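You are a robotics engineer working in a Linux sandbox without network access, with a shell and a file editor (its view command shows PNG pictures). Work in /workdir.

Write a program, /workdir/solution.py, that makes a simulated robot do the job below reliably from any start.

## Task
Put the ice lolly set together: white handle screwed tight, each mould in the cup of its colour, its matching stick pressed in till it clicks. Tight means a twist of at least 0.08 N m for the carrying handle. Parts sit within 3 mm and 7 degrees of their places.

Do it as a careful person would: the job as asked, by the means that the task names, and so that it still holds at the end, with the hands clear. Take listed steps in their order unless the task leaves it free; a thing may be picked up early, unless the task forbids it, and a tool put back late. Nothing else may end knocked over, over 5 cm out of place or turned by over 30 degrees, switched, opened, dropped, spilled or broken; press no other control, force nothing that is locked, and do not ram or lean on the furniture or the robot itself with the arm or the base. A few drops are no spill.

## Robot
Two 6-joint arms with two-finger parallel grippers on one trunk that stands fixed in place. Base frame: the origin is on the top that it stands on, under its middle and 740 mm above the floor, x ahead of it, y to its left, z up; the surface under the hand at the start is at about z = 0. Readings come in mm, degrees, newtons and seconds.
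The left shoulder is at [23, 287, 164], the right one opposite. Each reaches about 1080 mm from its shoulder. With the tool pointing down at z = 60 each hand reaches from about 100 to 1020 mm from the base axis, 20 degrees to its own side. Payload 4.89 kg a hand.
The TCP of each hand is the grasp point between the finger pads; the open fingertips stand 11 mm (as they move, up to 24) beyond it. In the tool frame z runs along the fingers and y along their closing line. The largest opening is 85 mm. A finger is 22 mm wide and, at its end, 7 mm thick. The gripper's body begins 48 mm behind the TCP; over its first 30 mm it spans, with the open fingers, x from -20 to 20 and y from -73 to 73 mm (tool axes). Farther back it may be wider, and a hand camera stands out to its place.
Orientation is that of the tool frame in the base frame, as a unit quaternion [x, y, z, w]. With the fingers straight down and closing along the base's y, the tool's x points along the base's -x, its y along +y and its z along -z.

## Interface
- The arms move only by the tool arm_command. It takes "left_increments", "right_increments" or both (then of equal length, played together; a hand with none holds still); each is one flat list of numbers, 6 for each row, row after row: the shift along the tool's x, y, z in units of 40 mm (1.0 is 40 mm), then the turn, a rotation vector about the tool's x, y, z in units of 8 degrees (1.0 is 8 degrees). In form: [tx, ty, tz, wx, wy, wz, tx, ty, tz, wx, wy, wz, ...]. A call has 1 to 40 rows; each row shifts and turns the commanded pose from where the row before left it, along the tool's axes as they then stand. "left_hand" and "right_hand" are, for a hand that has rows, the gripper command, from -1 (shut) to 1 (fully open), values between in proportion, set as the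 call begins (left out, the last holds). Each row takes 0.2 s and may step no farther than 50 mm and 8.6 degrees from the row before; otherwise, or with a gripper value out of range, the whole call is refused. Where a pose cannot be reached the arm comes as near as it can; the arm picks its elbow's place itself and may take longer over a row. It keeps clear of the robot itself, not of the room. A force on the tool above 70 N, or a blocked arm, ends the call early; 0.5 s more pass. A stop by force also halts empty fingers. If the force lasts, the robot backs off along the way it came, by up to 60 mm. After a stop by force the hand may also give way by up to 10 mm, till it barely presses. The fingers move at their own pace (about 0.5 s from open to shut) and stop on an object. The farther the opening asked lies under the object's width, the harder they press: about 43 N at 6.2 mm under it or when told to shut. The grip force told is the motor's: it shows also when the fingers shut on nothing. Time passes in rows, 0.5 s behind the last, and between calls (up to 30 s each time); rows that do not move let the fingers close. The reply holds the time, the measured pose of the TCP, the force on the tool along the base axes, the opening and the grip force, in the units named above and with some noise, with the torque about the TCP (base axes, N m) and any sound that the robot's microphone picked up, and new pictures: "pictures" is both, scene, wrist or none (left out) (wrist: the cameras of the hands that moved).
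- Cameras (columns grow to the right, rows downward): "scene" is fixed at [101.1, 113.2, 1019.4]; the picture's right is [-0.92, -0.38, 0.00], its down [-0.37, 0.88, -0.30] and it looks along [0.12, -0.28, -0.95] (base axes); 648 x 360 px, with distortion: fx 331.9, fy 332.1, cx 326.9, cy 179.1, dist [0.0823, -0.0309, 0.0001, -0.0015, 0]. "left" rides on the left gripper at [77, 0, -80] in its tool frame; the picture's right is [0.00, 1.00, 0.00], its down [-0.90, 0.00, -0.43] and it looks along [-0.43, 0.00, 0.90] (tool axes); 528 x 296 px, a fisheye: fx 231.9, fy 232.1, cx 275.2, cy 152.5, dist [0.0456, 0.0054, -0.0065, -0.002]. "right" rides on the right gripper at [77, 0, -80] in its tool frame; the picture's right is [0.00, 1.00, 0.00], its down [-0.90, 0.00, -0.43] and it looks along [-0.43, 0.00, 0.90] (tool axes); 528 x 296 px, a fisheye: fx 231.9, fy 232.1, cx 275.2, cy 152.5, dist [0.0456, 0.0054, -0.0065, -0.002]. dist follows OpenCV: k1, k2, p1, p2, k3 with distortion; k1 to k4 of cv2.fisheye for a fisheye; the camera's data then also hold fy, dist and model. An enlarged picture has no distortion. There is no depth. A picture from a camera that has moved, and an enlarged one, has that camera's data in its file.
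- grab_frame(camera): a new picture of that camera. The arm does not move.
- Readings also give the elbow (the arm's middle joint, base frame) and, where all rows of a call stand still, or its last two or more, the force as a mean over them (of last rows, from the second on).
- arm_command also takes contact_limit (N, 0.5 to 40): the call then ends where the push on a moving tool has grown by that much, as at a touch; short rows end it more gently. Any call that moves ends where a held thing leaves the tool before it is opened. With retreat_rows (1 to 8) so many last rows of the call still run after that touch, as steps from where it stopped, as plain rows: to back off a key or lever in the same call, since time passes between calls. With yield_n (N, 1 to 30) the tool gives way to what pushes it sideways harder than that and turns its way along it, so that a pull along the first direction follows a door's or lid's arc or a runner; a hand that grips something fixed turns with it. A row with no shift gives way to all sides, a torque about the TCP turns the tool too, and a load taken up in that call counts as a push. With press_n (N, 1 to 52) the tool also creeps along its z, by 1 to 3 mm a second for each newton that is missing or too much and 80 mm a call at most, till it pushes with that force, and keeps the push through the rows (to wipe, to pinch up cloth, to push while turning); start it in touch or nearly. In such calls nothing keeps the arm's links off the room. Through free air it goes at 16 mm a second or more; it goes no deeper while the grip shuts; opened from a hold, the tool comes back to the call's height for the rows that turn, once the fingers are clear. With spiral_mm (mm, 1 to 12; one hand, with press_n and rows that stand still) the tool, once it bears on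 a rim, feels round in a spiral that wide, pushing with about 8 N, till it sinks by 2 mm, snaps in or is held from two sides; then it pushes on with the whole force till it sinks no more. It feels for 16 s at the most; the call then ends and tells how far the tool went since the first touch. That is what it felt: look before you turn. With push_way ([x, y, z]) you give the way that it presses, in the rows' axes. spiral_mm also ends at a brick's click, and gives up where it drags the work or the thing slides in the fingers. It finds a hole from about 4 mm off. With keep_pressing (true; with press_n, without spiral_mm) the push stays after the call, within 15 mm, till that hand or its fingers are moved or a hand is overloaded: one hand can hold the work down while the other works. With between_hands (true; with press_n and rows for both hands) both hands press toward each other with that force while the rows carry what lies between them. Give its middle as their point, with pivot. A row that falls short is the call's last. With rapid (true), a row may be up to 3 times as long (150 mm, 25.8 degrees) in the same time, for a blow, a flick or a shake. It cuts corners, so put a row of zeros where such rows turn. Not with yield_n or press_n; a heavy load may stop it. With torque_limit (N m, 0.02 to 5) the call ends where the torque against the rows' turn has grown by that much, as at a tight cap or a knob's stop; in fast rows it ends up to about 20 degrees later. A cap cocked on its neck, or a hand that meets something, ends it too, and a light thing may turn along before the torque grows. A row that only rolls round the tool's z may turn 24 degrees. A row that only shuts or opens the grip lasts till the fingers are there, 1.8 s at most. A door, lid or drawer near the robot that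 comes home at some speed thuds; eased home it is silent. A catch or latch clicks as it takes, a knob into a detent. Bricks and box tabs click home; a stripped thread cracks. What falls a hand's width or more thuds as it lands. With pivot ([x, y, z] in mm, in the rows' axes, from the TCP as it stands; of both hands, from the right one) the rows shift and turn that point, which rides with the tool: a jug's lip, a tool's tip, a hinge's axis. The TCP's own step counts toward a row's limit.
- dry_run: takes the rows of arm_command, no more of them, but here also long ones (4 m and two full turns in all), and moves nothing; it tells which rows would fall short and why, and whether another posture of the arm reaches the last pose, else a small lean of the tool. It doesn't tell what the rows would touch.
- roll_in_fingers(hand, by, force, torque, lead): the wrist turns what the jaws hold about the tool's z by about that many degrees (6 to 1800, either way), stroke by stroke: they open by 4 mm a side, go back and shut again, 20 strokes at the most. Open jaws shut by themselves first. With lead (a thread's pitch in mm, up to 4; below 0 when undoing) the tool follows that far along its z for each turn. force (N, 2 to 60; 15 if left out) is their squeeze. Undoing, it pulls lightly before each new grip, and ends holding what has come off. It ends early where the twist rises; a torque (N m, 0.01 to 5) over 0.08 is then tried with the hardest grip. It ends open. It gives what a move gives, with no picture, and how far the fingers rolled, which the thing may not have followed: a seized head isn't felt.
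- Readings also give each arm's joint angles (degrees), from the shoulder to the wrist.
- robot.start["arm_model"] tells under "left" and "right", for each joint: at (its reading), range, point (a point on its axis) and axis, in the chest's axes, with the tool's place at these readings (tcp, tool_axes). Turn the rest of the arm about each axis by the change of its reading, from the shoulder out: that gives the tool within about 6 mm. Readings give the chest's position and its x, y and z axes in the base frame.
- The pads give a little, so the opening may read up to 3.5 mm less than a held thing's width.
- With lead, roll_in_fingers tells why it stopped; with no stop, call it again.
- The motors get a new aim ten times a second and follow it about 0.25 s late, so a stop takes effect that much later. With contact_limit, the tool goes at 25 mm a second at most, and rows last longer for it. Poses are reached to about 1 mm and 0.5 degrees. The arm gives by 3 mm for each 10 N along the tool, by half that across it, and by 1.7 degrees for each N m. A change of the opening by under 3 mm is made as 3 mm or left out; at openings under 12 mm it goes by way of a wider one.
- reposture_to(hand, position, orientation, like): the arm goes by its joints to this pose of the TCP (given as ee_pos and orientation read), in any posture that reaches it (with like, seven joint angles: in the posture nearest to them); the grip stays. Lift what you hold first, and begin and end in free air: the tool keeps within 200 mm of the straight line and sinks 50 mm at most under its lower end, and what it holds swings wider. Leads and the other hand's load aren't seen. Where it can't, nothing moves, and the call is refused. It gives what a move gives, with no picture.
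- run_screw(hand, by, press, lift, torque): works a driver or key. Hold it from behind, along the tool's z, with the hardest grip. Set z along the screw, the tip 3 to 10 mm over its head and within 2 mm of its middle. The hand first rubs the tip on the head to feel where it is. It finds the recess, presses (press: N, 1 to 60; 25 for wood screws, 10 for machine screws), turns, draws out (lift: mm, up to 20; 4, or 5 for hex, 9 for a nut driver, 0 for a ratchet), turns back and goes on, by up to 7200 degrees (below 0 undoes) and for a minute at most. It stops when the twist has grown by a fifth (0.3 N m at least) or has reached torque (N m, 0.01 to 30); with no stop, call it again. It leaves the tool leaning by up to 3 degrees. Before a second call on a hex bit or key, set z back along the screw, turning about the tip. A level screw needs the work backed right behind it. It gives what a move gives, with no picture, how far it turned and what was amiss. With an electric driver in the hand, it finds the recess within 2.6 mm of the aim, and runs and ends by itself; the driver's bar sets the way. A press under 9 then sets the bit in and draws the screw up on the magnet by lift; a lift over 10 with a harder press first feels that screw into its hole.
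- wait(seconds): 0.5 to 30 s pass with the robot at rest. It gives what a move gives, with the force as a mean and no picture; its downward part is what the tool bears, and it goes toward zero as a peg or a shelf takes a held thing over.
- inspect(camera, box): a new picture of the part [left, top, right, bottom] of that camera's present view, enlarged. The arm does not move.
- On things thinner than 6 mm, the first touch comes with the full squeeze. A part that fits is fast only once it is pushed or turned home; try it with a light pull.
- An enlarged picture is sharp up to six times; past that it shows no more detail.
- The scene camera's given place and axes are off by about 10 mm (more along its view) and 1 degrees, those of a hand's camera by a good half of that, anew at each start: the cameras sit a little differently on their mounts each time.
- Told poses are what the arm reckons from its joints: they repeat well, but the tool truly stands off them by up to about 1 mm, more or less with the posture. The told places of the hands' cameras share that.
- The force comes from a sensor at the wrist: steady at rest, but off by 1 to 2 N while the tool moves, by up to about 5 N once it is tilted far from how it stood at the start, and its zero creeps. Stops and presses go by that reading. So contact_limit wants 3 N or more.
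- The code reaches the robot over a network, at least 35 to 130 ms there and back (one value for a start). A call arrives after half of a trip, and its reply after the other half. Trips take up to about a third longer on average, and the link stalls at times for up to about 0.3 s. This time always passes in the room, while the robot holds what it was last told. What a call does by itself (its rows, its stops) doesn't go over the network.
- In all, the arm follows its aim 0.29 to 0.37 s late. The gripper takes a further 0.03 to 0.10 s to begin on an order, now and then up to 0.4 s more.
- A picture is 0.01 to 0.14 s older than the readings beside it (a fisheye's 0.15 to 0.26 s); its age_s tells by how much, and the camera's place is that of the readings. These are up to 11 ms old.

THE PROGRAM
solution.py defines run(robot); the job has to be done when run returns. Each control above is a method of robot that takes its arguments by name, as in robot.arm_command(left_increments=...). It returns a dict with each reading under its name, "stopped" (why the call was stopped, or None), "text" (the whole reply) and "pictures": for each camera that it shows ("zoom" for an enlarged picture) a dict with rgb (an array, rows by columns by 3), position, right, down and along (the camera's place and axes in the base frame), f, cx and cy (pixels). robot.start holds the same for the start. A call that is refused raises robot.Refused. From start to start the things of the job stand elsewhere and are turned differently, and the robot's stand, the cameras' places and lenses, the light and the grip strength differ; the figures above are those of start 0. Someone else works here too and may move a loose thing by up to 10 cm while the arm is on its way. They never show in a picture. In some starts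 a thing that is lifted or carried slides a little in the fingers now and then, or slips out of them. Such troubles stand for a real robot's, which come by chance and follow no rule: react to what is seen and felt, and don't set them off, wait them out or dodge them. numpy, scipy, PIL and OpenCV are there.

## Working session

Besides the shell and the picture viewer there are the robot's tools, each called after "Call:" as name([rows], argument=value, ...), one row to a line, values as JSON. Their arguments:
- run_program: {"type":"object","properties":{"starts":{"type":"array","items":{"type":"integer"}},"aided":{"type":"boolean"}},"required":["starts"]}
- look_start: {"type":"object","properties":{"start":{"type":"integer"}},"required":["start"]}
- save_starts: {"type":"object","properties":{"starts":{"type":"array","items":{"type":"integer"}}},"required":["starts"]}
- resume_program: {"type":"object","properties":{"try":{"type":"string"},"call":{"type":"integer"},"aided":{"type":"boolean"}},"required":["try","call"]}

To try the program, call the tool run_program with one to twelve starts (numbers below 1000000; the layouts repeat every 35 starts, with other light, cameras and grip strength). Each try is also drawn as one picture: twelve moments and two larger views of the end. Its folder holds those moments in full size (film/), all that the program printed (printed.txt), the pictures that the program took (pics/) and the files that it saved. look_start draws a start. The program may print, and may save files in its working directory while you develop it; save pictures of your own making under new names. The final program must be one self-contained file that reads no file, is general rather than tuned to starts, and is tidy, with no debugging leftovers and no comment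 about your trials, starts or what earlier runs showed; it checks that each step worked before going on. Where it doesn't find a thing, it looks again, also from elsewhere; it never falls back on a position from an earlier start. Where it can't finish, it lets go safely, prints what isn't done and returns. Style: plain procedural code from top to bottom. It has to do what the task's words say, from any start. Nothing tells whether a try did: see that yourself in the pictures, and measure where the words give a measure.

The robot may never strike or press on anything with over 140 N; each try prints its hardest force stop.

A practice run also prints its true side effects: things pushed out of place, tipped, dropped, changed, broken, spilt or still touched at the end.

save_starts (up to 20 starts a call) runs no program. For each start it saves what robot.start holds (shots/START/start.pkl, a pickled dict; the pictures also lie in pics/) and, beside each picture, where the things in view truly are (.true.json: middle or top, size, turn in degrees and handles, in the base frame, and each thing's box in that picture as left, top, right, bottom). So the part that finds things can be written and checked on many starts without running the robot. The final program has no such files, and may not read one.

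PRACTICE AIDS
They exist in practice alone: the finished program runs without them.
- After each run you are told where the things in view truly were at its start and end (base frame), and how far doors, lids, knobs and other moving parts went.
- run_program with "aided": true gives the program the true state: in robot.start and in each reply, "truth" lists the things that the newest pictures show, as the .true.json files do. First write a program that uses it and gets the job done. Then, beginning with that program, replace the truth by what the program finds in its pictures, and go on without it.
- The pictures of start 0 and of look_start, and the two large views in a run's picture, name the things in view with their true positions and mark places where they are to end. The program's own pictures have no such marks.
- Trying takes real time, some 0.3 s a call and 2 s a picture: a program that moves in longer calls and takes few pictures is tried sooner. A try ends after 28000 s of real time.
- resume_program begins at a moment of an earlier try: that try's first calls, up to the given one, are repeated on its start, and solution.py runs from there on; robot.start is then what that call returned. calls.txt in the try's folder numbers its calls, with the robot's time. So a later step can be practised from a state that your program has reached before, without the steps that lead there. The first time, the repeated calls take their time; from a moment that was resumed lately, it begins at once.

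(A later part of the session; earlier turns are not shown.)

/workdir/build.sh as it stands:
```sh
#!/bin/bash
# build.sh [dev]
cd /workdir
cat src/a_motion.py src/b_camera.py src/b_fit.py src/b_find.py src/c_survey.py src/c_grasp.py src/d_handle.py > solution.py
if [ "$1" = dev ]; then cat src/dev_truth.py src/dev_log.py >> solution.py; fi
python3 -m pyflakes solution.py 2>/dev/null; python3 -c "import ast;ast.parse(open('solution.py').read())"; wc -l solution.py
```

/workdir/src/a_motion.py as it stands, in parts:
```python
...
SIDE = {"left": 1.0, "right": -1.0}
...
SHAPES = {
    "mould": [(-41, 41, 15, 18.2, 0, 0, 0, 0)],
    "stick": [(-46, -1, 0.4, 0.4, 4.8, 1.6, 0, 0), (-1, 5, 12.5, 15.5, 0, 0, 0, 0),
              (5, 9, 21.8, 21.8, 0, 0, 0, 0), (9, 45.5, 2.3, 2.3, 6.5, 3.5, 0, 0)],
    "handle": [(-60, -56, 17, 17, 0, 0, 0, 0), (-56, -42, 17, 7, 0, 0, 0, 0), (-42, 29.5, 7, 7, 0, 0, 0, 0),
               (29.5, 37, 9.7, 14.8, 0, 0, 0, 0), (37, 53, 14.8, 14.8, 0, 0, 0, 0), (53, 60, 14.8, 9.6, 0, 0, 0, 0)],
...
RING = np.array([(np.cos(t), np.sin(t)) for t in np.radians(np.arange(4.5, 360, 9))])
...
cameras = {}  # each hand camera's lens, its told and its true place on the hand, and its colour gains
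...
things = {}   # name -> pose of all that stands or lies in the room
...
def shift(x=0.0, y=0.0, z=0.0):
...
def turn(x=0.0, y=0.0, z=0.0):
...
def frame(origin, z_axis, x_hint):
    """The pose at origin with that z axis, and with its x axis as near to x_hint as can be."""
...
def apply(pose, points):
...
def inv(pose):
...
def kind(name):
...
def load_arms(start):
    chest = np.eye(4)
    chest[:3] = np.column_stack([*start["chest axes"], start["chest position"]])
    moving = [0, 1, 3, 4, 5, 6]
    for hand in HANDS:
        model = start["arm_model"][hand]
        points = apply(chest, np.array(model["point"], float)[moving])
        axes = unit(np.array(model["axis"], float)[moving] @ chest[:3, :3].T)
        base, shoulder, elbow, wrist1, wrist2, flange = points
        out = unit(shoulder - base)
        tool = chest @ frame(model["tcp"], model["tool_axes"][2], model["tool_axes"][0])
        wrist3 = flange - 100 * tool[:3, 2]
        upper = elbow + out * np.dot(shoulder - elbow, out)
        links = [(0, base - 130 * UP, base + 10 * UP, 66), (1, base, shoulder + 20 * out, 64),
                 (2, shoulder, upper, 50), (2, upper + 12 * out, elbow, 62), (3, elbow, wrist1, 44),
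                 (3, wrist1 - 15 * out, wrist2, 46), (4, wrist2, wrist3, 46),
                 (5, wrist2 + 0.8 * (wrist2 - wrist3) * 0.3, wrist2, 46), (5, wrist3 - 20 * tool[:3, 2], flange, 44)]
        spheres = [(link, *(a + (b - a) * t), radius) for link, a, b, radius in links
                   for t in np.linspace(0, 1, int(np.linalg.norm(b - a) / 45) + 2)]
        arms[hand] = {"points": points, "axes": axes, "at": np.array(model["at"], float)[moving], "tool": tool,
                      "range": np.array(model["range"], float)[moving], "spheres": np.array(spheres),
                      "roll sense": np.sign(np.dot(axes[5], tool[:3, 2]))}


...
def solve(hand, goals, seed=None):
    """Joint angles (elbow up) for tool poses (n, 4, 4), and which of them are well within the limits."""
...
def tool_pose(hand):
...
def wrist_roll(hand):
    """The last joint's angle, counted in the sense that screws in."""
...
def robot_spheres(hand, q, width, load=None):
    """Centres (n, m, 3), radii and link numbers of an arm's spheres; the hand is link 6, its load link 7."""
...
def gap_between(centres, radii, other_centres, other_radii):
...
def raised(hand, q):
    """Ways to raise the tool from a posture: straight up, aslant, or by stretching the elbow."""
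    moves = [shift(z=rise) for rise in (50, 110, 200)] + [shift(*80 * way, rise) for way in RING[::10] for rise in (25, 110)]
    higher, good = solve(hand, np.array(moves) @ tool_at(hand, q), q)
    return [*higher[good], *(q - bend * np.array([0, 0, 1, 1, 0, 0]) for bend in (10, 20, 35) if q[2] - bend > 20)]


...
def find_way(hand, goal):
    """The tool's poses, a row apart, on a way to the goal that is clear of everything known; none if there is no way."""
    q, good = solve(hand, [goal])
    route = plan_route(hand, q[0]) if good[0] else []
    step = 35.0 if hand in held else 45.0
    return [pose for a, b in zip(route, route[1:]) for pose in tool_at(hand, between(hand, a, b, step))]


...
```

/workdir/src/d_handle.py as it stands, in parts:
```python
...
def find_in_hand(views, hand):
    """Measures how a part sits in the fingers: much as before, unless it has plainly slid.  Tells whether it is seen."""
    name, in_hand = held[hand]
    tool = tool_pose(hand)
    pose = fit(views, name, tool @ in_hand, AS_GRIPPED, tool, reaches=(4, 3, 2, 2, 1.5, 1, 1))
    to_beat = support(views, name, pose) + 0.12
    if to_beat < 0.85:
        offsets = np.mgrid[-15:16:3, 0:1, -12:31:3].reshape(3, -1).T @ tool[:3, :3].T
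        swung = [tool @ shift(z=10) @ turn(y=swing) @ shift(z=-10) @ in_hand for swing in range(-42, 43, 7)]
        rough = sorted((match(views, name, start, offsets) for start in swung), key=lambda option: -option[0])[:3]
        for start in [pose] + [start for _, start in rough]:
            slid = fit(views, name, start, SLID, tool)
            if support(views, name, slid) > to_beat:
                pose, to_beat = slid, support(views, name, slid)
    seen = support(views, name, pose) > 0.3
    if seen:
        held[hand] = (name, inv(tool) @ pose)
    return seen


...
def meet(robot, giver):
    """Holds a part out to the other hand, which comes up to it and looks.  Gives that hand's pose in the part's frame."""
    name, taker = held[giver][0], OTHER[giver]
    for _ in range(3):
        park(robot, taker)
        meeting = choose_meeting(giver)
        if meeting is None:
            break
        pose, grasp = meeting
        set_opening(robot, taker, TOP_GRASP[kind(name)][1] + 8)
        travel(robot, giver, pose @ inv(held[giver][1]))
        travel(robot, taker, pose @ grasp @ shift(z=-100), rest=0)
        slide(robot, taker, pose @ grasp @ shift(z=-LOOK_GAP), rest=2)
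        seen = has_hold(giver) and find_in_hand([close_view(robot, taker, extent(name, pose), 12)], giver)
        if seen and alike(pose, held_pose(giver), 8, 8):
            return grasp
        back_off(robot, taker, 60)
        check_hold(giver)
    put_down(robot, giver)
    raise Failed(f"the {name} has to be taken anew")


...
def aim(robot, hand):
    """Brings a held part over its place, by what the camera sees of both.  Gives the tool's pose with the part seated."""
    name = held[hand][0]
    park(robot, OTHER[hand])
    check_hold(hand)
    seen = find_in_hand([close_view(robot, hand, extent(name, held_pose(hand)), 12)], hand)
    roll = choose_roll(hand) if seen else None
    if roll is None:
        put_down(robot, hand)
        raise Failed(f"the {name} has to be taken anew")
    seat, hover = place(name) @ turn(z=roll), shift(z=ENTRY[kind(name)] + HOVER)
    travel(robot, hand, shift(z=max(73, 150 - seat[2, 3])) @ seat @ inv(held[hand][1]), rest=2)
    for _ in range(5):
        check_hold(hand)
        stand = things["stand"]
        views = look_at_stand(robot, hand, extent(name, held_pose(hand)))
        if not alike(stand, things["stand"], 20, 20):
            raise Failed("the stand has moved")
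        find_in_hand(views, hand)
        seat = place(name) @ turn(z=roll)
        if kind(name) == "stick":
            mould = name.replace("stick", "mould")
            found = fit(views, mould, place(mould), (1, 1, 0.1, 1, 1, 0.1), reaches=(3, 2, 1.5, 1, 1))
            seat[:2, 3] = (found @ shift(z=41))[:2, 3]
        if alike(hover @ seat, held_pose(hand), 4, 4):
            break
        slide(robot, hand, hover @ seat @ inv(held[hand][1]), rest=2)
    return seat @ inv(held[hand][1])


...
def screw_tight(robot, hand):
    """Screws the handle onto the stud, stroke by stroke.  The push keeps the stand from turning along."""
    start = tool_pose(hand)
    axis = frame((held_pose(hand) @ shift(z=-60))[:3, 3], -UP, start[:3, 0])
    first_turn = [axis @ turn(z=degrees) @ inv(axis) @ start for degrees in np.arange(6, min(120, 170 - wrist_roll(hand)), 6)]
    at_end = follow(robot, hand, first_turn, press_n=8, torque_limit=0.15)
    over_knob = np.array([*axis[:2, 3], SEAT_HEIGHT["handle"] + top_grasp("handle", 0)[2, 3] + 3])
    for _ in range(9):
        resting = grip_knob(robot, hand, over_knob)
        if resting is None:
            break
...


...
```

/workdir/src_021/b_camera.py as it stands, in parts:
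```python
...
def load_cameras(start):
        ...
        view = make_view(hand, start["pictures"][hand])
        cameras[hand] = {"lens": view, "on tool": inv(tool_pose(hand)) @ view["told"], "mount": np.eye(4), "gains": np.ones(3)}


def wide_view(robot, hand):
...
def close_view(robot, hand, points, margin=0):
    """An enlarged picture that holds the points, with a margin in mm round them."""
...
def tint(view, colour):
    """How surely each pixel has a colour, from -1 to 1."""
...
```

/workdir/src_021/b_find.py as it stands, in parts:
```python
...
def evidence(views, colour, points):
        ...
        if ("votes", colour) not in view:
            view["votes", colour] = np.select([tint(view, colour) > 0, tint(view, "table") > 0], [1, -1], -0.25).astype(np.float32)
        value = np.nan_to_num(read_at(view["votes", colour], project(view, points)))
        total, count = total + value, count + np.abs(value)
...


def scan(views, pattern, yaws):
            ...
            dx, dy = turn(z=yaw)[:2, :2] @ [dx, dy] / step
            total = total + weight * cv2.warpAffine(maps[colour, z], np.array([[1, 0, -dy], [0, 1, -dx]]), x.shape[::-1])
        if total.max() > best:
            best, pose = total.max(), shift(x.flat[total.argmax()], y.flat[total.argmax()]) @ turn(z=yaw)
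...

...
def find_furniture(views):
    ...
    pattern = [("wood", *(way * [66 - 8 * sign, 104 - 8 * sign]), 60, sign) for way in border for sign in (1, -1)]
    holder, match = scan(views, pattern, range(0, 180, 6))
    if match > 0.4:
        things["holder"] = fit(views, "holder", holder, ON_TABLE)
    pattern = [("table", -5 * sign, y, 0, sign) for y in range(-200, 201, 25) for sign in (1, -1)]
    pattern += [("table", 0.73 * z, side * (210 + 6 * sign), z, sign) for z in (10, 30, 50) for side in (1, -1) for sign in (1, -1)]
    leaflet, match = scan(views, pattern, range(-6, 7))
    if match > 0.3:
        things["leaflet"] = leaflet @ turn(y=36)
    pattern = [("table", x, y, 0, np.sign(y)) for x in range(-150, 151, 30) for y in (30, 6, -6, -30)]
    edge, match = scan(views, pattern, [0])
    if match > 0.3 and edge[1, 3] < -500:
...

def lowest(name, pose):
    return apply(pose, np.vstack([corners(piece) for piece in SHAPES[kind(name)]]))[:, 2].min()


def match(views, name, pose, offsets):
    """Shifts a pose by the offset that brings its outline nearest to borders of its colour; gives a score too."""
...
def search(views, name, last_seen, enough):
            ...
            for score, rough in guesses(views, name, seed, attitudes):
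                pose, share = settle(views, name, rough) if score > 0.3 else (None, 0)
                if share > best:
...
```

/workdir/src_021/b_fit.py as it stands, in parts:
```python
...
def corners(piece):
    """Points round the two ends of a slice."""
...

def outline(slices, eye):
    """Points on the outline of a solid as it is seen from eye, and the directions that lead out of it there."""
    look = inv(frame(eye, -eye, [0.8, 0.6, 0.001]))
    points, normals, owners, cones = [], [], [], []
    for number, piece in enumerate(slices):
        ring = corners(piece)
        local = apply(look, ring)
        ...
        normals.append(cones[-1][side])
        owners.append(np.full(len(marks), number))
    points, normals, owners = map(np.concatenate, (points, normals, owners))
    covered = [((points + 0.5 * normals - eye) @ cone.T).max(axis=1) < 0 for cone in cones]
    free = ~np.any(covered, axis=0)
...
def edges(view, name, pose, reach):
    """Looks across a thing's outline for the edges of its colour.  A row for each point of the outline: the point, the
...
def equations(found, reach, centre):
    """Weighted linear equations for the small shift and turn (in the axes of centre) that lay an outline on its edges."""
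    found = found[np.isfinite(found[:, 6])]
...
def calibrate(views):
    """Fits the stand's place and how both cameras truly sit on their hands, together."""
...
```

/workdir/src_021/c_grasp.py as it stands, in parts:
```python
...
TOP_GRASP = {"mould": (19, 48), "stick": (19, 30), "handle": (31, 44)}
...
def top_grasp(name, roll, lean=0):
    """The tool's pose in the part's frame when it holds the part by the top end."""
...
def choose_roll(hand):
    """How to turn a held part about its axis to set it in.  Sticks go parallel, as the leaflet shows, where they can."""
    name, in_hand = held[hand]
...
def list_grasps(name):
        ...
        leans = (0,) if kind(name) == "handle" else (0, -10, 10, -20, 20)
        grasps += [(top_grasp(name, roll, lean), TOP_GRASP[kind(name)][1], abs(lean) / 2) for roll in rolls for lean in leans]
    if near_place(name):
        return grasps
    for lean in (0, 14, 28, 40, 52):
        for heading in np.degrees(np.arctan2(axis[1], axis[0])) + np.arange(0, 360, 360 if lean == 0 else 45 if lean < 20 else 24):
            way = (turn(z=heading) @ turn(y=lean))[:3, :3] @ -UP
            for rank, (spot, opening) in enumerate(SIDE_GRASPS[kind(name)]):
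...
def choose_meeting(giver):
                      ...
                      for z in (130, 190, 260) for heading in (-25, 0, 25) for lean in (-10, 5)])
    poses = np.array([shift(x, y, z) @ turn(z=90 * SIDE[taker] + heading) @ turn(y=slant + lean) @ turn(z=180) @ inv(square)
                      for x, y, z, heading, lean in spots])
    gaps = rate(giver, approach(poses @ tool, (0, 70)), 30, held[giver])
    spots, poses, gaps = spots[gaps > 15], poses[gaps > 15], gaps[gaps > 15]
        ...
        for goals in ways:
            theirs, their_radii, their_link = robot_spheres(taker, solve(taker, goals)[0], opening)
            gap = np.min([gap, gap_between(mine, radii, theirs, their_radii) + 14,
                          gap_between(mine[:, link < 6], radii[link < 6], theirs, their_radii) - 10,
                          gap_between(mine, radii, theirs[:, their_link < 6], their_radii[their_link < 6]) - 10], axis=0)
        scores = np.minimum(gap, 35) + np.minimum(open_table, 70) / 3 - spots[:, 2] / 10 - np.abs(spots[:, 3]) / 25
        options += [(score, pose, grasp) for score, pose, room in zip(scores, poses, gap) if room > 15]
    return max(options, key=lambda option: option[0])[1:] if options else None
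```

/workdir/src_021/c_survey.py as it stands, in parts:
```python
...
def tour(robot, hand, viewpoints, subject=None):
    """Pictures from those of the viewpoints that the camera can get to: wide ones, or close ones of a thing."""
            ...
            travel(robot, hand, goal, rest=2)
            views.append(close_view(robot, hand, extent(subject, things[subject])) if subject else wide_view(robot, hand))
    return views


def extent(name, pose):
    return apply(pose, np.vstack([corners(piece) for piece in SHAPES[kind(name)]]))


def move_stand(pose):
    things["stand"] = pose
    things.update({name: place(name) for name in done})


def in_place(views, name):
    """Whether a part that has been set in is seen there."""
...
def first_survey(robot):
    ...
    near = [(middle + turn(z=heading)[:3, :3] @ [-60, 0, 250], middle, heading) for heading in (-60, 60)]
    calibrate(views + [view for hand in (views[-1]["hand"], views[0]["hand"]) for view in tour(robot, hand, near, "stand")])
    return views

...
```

```bash
cd /workdir && cp -r src src_pre_tidy && python3 - <<'EOF'
import re
def sub(path, old, new):
    s=open(path).read()
    assert s.count(old)==1, (path, old, s.count(old))
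    open(path,'w').write(s.replace(old,new))

sub('src/a_motion.py',
'''    moves = [shift(z=rise) for rise in (50, 110, 200)] + [shift(*80 * way, rise) for way in RING[::10] for rise in (25, 110)]
''',
'''    moves = [shift(z=rise) for rise in (50, 110, 200)]
    moves += [shift(*80 * way, rise) for way in RING[::10] for rise in (25, 110)]
''')
sub('src/a_motion.py',
'''"""The tool's poses, a row apart, on a way to the goal that is clear of everything known; none if there is no way."""''',
'''"""The tool's poses, a row apart, on a way to the goal that is clear of all that is known; none if there is none."""''')
sub('src/b_camera.py',
'''        cameras[hand] = {"lens": view, "on tool": inv(tool_pose(hand)) @ view["told"], "mount": np.eye(4), "gains": np.ones(3)}
''',
'''        on_tool = inv(tool_pose(hand)) @ view["told"]
        cameras[hand] = {"lens": view, "on tool": on_tool, "mount": np.eye(4), "gains": np.ones(3)}
''')
sub('src/b_find.py',
'''            view["votes", colour] = np.select([tint(view, colour) > 0, tint(view, "table") > 0], [1, -1], -0.25).astype(np.float32)
''',
'''            votes = np.select([tint(view, colour) > 0, tint(view, "table") > 0], [1, -1], -0.25)
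            view["votes", colour] = votes.astype(np.float32)
''')
sub('src/b_find.py',
'''            total = total + weight * cv2.warpAffine(maps[colour, z], np.array([[1, 0, -dy], [0, 1, -dx]]), x.shape[::-1])
''',
'''            total += weight * cv2.warpAffine(maps[colour, z], np.array([[1, 0, -dy], [0, 1, -dx]]), x.shape[::-1])
''')
sub('src/b_find.py',
'''    pattern += [("table", 0.73 * z, side * (210 + 6 * sign), z, sign) for z in (10, 30, 50) for side in (1, -1) for sign in (1, -1)]
''',
'''    pattern += [("table", 0.73 * z, side * (210 + 6 * sign), z, sign)
                for z in (10, 30, 50) for side in (1, -1) for sign in (1, -1)]
''')
sub('src/b_fit.py',
'''"""Weighted linear equations for the small shift and turn (in the axes of centre) that lay an outline on its edges."""''',
'''"""Weighted linear equations for the small shift and turn (in centre's axes) that lay an outline on its edges."""''')
sub('src/c_grasp.py',
'''"""How to turn a held part about its axis to set it in.  Sticks go parallel, as the leaflet shows, where they can."""''',
'''"""How to turn a held part about its axis to set it in.  Sticks go parallel, as in the leaflet, where they can."""''')
sub('src/c_grasp.py',
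'''        grasps += [(top_grasp(name, roll, lean), TOP_GRASP[kind(name)][1], abs(lean) / 2) for roll in rolls for lean in leans]
''',
'''        grasps += [(top_grasp(name, roll, lean), TOP_GRASP[kind(name)][1], abs(lean) / 2)
                   for roll in rolls for lean in leans]
''')
sub('src/c_grasp.py',
'''    for lean in (0, 14, 28, 40, 52):
        for heading in np.degrees(np.arctan2(axis[1], axis[0])) + np.arange(0, 360, 360 if lean == 0 else 45 if lean < 20 else 24):
''',
'''    for lean, spacing in ((0, 360), (14, 45), (28, 24), (40, 24), (52, 24)):
        for heading in np.degrees(np.arctan2(axis[1], axis[0])) + np.arange(0, 360, spacing):
''')
sub('src/c_grasp.py',
'''    poses = np.array([shift(x, y, z) @ turn(z=90 * SIDE[taker] + heading) @ turn(y=slant + lean) @ turn(z=180) @ inv(square)
                      for x, y, z, heading, lean in spots])
''',
'''    poses = np.array([shift(x, y, z) @ turn(z=90 * SIDE[taker] + heading) @ turn(y=slant + lean)
                      for x, y, z, heading, lean in spots]) @ turn(z=180) @ inv(square)
''')
sub('src/c_grasp.py',
'''            theirs, their_radii, their_link = robot_spheres(taker, solve(taker, goals)[0], opening)
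            gap = np.min([gap, gap_between(mine, radii, theirs, their_radii) + 14,
                          gap_between(mine[:, link < 6], radii[link < 6], theirs, their_radii) - 10,
                          gap_between(mine, radii, theirs[:, their_link < 6], their_radii[their_link < 6]) - 10], axis=0)
''',
'''            theirs, their_radii, their_link = robot_spheres(taker, solve(taker, goals)[0], opening)
            my_arm, their_arm = link < 6, their_link < 6
            gap = np.min([gap, gap_between(mine, radii, theirs, their_radii) + 14,
                          gap_between(mine[:, my_arm], radii[my_arm], theirs, their_radii) - 10,
                          gap_between(mine, radii, theirs[:, their_arm], their_radii[their_arm]) - 10], axis=0)
''')
sub('src/c_survey.py',
'''            views.append(close_view(robot, hand, extent(subject, things[subject])) if subject else wide_view(robot, hand))
''',
'''            view = close_view(robot, hand, extent(subject, things[subject])) if subject else wide_view(robot, hand)
            views.append(view)
''')
sub('src/c_survey.py',
'''    calibrate(views + [view for hand in (views[-1]["hand"], views[0]["hand"]) for view in tour(robot, hand, near, "stand")])
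''',
'''    close = [view for hand in (views[-1]["hand"], views[0]["hand"]) for view in tour(robot, hand, near, "stand")]
    calibrate(views + close)
''')
sub('src/d_handle.py',
'''"""Measures how a part sits in the fingers: much as before, unless it has plainly slid.  Tells whether it is seen."""''',
'''"""Measures how a part sits in the fingers: much as before, unless it has plainly slid.  Tells if it is seen."""''')
sub('src/d_handle.py',
'''"""Holds a part out to the other hand, which comes up to it and looks.  Gives that hand's pose in the part's frame."""''',
'''"""Holds a part out to the other hand, which comes up and looks.  Gives that hand's grasp, in the part's frame."""''')
sub('src/d_handle.py',
'''"""Brings a held part over its place, by what the camera sees of both.  Gives the tool's pose with the part seated."""''',
'''"""Brings a held part over its place, by what the camera sees of both.  Gives the tool's pose at the seat."""''')
sub('src/d_handle.py',
'''    first_turn = [axis @ turn(z=degrees) @ inv(axis) @ start for degrees in np.arange(6, min(120, 170 - wrist_roll(hand)), 6)]
''',
'''    first_turn = [axis @ turn(z=degrees) @ inv(axis) @ start
                  for degrees in np.arange(6, min(120, 170 - wrist_roll(hand)), 6)]
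''')
# small redundancies
sub('src/b_fit.py', '''    points, normals, owners, cones = [], [], [], []
    for number, piece in enumerate(slices):
''', '''    points, normals, cones = [], [], []
    for piece in slices:
''')
sub('src/b_fit.py', '''        owners.append(np.full(len(marks), number))
    points, normals, owners = map(np.concatenate, (points, normals, owners))
''', '''    points, normals = np.concatenate(points), np.concatenate(normals)
''')
sub('src/a_motion.py', "wrist2 + 0.8 * (wrist2 - wrist3) * 0.3", "wrist2 + 0.24 * (wrist2 - wrist3)")
sub('src/c_survey.py', '''def extent(name, pose):
    return apply(pose, np.vstack([corners(piece) for piece in SHAPES[kind(name)]]))


''', '')
sub('src/b_find.py', '''def lowest(name, pose):
    return apply(pose, np.vstack([corners(piece) for piece in SHAPES[kind(name)]]))[:, 2].min()


''', '')
sub('src/b_fit.py', '''def outline(slices, eye):''', '''def extent(name, pose):
    """Points that span a thing."""
    return apply(pose, np.vstack([corners(piece) for piece in SHAPES[kind(name)]]))


def lowest(name, pose):
    return extent(name, pose)[:, 2].min()


def outline(slices, eye):''')
# local name that hid the function match()
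s=open('src/b_find.py').read()
s=s.replace('holder, match = scan','holder, score = scan').replace('leaflet, match = scan','leaflet, score = scan').replace('edge, match = scan','edge, score = scan').replace('if match > ','if score > ')
open('src/b_find.py','w').write(s)
EOF
awk 'length>120 {print FILENAME": "FNR": "length}' src/[a-d]_*.py; ./build.sh; cat src/dev_log.py src/dev_truth.py src/exp6.py; cat sm.py
```

```text
1480 solution.py


import pickle as _pk, time as _time, builtins as _bi, copy as _cp, inspect as _ins, traceback as _tb
_LOG = []
def _note(*a):
    if _LOG: _bi.print('   #', *a, file=_LOG[0].f, flush=True)
def print(*a, **k):
    _bi.print(*a, **k)
    if _LOG: _note('PRINT', *a)
class Log:
    def __init__(s, robot):
        s.r = robot; s.start = robot.start; s.Refused = robot.Refused; s.n = 0; s.f = open('log.txt', 'w'); s.t0 = _time.time()
        s.truth = robot.start.get('truth'); s.vf = open('views.pkl', 'wb'); _LOG.append(s)
        _pk.dump({k: v for k, v in robot.start.items() if k != 'pictures'}, open('start.pkl', 'wb'))
    def __getattr__(s, name):
        def call(**kw):
            out = getattr(s.r, name)(**kw); s.n += 1
            if out.get('pictures'): s.truth = out.get('truth')
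            args = {k: (len(v) // 6 if k.endswith('increments') else np.round(v, 2).tolist() if not isinstance(v, str) else v) for k, v in kw.items()}
            hands = [h for h in HANDS if h + '_increments' in kw or kw.get('hand') == h] or (HANDS if name == 'wait' else [])
            txt = ' '.join(f"{h[0]}:{out[h+'_ee_pos']} F{out[h+'_wrist_force']} T{out[h+'_ft_torque']} w{out[h+'_width']} g{out[h+'_grip_force']} j6={out[h+'_joint angles'][6]}" for h in hands if h + '_ee_pos' in out)
            known = ('t', 'chest', 'left_', 'right_', 'left joints', 'right joints', 'pictures', 'truth')
            extra = [l for l in out['text'].split('\n') if not l.startswith(known) or l.startswith(('the', 'tu', 'to'))]
            who = [f.function for f in _ins.stack(0)[1:6] if f.function not in ('follow', 'run', '<listcomp>', '<module>')]
            _bi.print(s.n, round(_time.time() - s.t0), out.get('t', ''), '<'.join(who[:3]), name if name != 'arm_command' else '', args, txt, 'STOP ' + str(out['stopped']) if out['stopped'] else '', extra if name not in ('inspect', 'grab_frame') and extra else '', file=s.f, flush=True)
            if out.get('t', 0) > _LIMIT: raise TimeoutError('dev limit')
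            return out
        return call
_make_view = make_view
def make_view(hand, data):
    v = _make_view(hand, data)
    if _LOG:
        L = _LOG[0]
        _pk.dump({**{k: x for k, x in v.items() if k in ('hand', 'told', 'dist', 'focal', 'centre')}, 'n': L.n, 'truth': L.truth,
                  'cameras': {h: {k: x for k, x in c.items() if k != 'lens'} for h, c in cameras.items()}, 'things': dict(things), 'held': dict(held), 'done': set(done),
                  'now': {k: x for k, x in now.items() if k not in ('pictures', 'truth', 'arm_model', 'text')},
                  'who': [f.function for f in _ins.stack(0)[1:5]]}, L.vf); L.vf.flush()
        v['n'] = L.n; v['truth'] = L.truth
    return v
def _err(name, pose, truth):
    T = truth_things(truth or [])
    if name not in T: return ''
    if name == 'stand': return f"err {np.round(pose[:2, 3] - T[name][:2, 3], 1).tolist()} yaw {step_between(T[name], pose)[1][2]:.1f}"
    return f"err {np.round(pose[:3, 3] - T[name][:3, 3], 1).tolist()} tilt {np.degrees(np.arccos(np.clip(pose[2, 2], -1, 1))):.1f}/{np.degrees(np.arccos(T[name][2, 2])):.1f}"
_fit = fit
def fit(views, name, pose, *a, **k):
    out = _fit(views, name, pose, *a, **k)
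    who = _ins.stack(0)[1].function
    if who not in ('settle', '<listcomp>', 'find_in_hand', 'in_place', 'look_at_stand', 'find_stand_again'):
        m, s = out[:3, 3] - pose[:3, 3], step_between(pose, out)[1]
        _note('fit', who, name, 'moved', np.round(m, 1).tolist(), np.round(s, 1).tolist(), 'support %.2f' % support(views, name, out), _err(name, out, views[-1].get('truth')))
    return out
_search = search
def search(views, name, last, enough):
    out = _search(views, name, last, enough)
    tr = [t for v in views for t in (v.get('truth') or [])]
    _note('search', name, None if out is None else (np.round(out[:3, 3]).tolist(), 'support %.2f' % support(views, name, out), _err(name, out, tr)))
    return out
_assemble = assemble
def assemble(robot, name):
    _note('=========== assemble', name)
    return _assemble(robot, name)
_find_in_hand = find_in_hand
def find_in_hand(views, hand):
    before = held[hand][1]
    out = _find_in_hand(views, hand)
    name, ih = held[hand]
    _note('in hand', out, name, np.round(ih[:3, 3], 1).tolist(), 'moved', np.round(ih[:3, 3] - before[:3, 3], 1).tolist(), '%.1f' % angle(ih[:3, 2], before[:3, 2]), 'support %.2f' % support(views, name, held_pose(hand)), _err(name, held_pose(hand), _LOG[0].truth))
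    return out
_in_place = in_place
def in_place(views, name):
    out = _in_place(views, name)
    _note('in place', out, name, 'support %.2f' % support(views, name, _fit(views, name, place(name), (1,) * 6, reaches=(3, 2, 1))), _err(name, place(name), [t for v in views for t in (v.get('truth') or [])]))
    return out
_LIMIT = 1700
_look_at_stand = look_at_stand
def look_at_stand(robot, hand, points):
    before = things['stand']; views = _look_at_stand(robot, hand, points); m, s = step_between(before, things['stand'])
    _note('stand moved', np.round(m[:2], 1).tolist(), '%.1f' % s[2], 'support %.2f' % support(views, 'stand', things['stand']), _err('stand', things['stand'], views[0].get('truth')))
    return views
_run = run
def run(robot):
    L = Log(robot)
    try:
        _run(L)
    except Exception as e:
        _note(_tb.format_exc()); _bi.print('CRASH', repr(e))
    _bi.print('calls', L.n, 't', now['t'], 'real', round(_time.time() - L.t0))


def truth_pose(t):
    yaw, tilt = np.radians(t['yaw']), np.radians(t['tilt'])
    if t['tilt'] < 5 or t['name'] in ('leaflet', 'stick holder', 'lolly stand'):
        return shift(*t['centre']) @ turn(z=t['yaw'])
    return frame(t['centre'], [np.cos(yaw) * np.sin(tilt), np.sin(yaw) * np.sin(tilt), np.cos(tilt)], UP)


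def truth_things(lst):
    out = {}
    for t in lst:
        n = t['name']; P = truth_pose(t)
        if n == 'leaflet':
            if t['centre'][1] > 300: continue
            P = shift(t['centre'][0], t['centre'][1], 0) @ turn(z=t['yaw'] + 90) @ shift(-96.5) @ turn(y=36)
        elif n == 'stick holder': n = 'holder'; P[2, 3] = 0
        elif n == 'lolly stand': n = 'stand'; P[2, 3] = 0
        elif n == 'carrying handle': n = 'white handle'
        elif 'lolly' in n: n = n.replace('lolly ', '')
        else: continue
        out[n] = P
    return out
_LIMIT = 420
_grip_knob = grip_knob
def grip_knob(robot, hand, over):
    r = robot.grab_frame(camera='scene'); T = truth_things(r.get('truth') or [])
    if 'stand' in T: _note('STANDYAW %.1f' % np.degrees(np.arctan2(T['stand'][1, 0], T['stand'][0, 0])), T['stand'][:2, 3], over)
    return _grip_knob(robot, hand, over)
_next_part = next_part
def next_part():
    if 'white handle' in done: raise TimeoutError('enough')
    return _next_part()
# sm.py PREFIX : summary of runs
import sys,glob,re
for d in sorted(glob.glob(f'/workdir/runs/{sys.argv[1]}*')):
    try: L=open(d+'/log.txt').read().split('\n')
    except OSError: continue
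    print(d.split('/')[-1],len(L))
    for i,l in enumerate(L):
        if 'PRINT' in l or 'Error' in l: print('   ',i,l[11:170])
        elif 'spiral' in l: print('   ',i,'spiral',re.sub(r'.*?([lr]:\[[^\]]*\]).*',r'\1',l))
        elif 'out of reach' in l: print('   ',i,l.split(' ')[3],re.search(r'\(row \d+: ([^)]*)',l)[1][:70])
        elif 'STOP' in l and not re.search('changed by as much|torque grew|it sank',l): print('   ',i,l.split(' ')[3],l[l.index('STOP'):][:120])
        elif 'in hand' in l:
            m=re.search(r'moved \[(.*?)\] (\S+) support (\S+)',l)
            if 'False' in l or max(abs(float(x)) for x in m[1].split(','))>3.5 or float(m[2])>4 or float(m[3])<0.5: print('   ',i,l[5:150])
        elif 'in place' in l and float(re.search(r'support (\S+)',l)[1])<0.4: print('   ',i,l[5:120])
        elif 'stand moved' in l:
            m=re.search(r'err \[(.*?)\] yaw (\S+)',l)
            if m and (max(abs(float(x)) for x in m[1].split(','))>2.5 or abs(float(m[2]))>3): print('   ',i,l[5:120])
        elif '# search' in l and 'None' in l: print('   ',i,l[5:100])
```

```bash
cd /workdir && ./build.sh dev
```

```text
1591 solution.py
```

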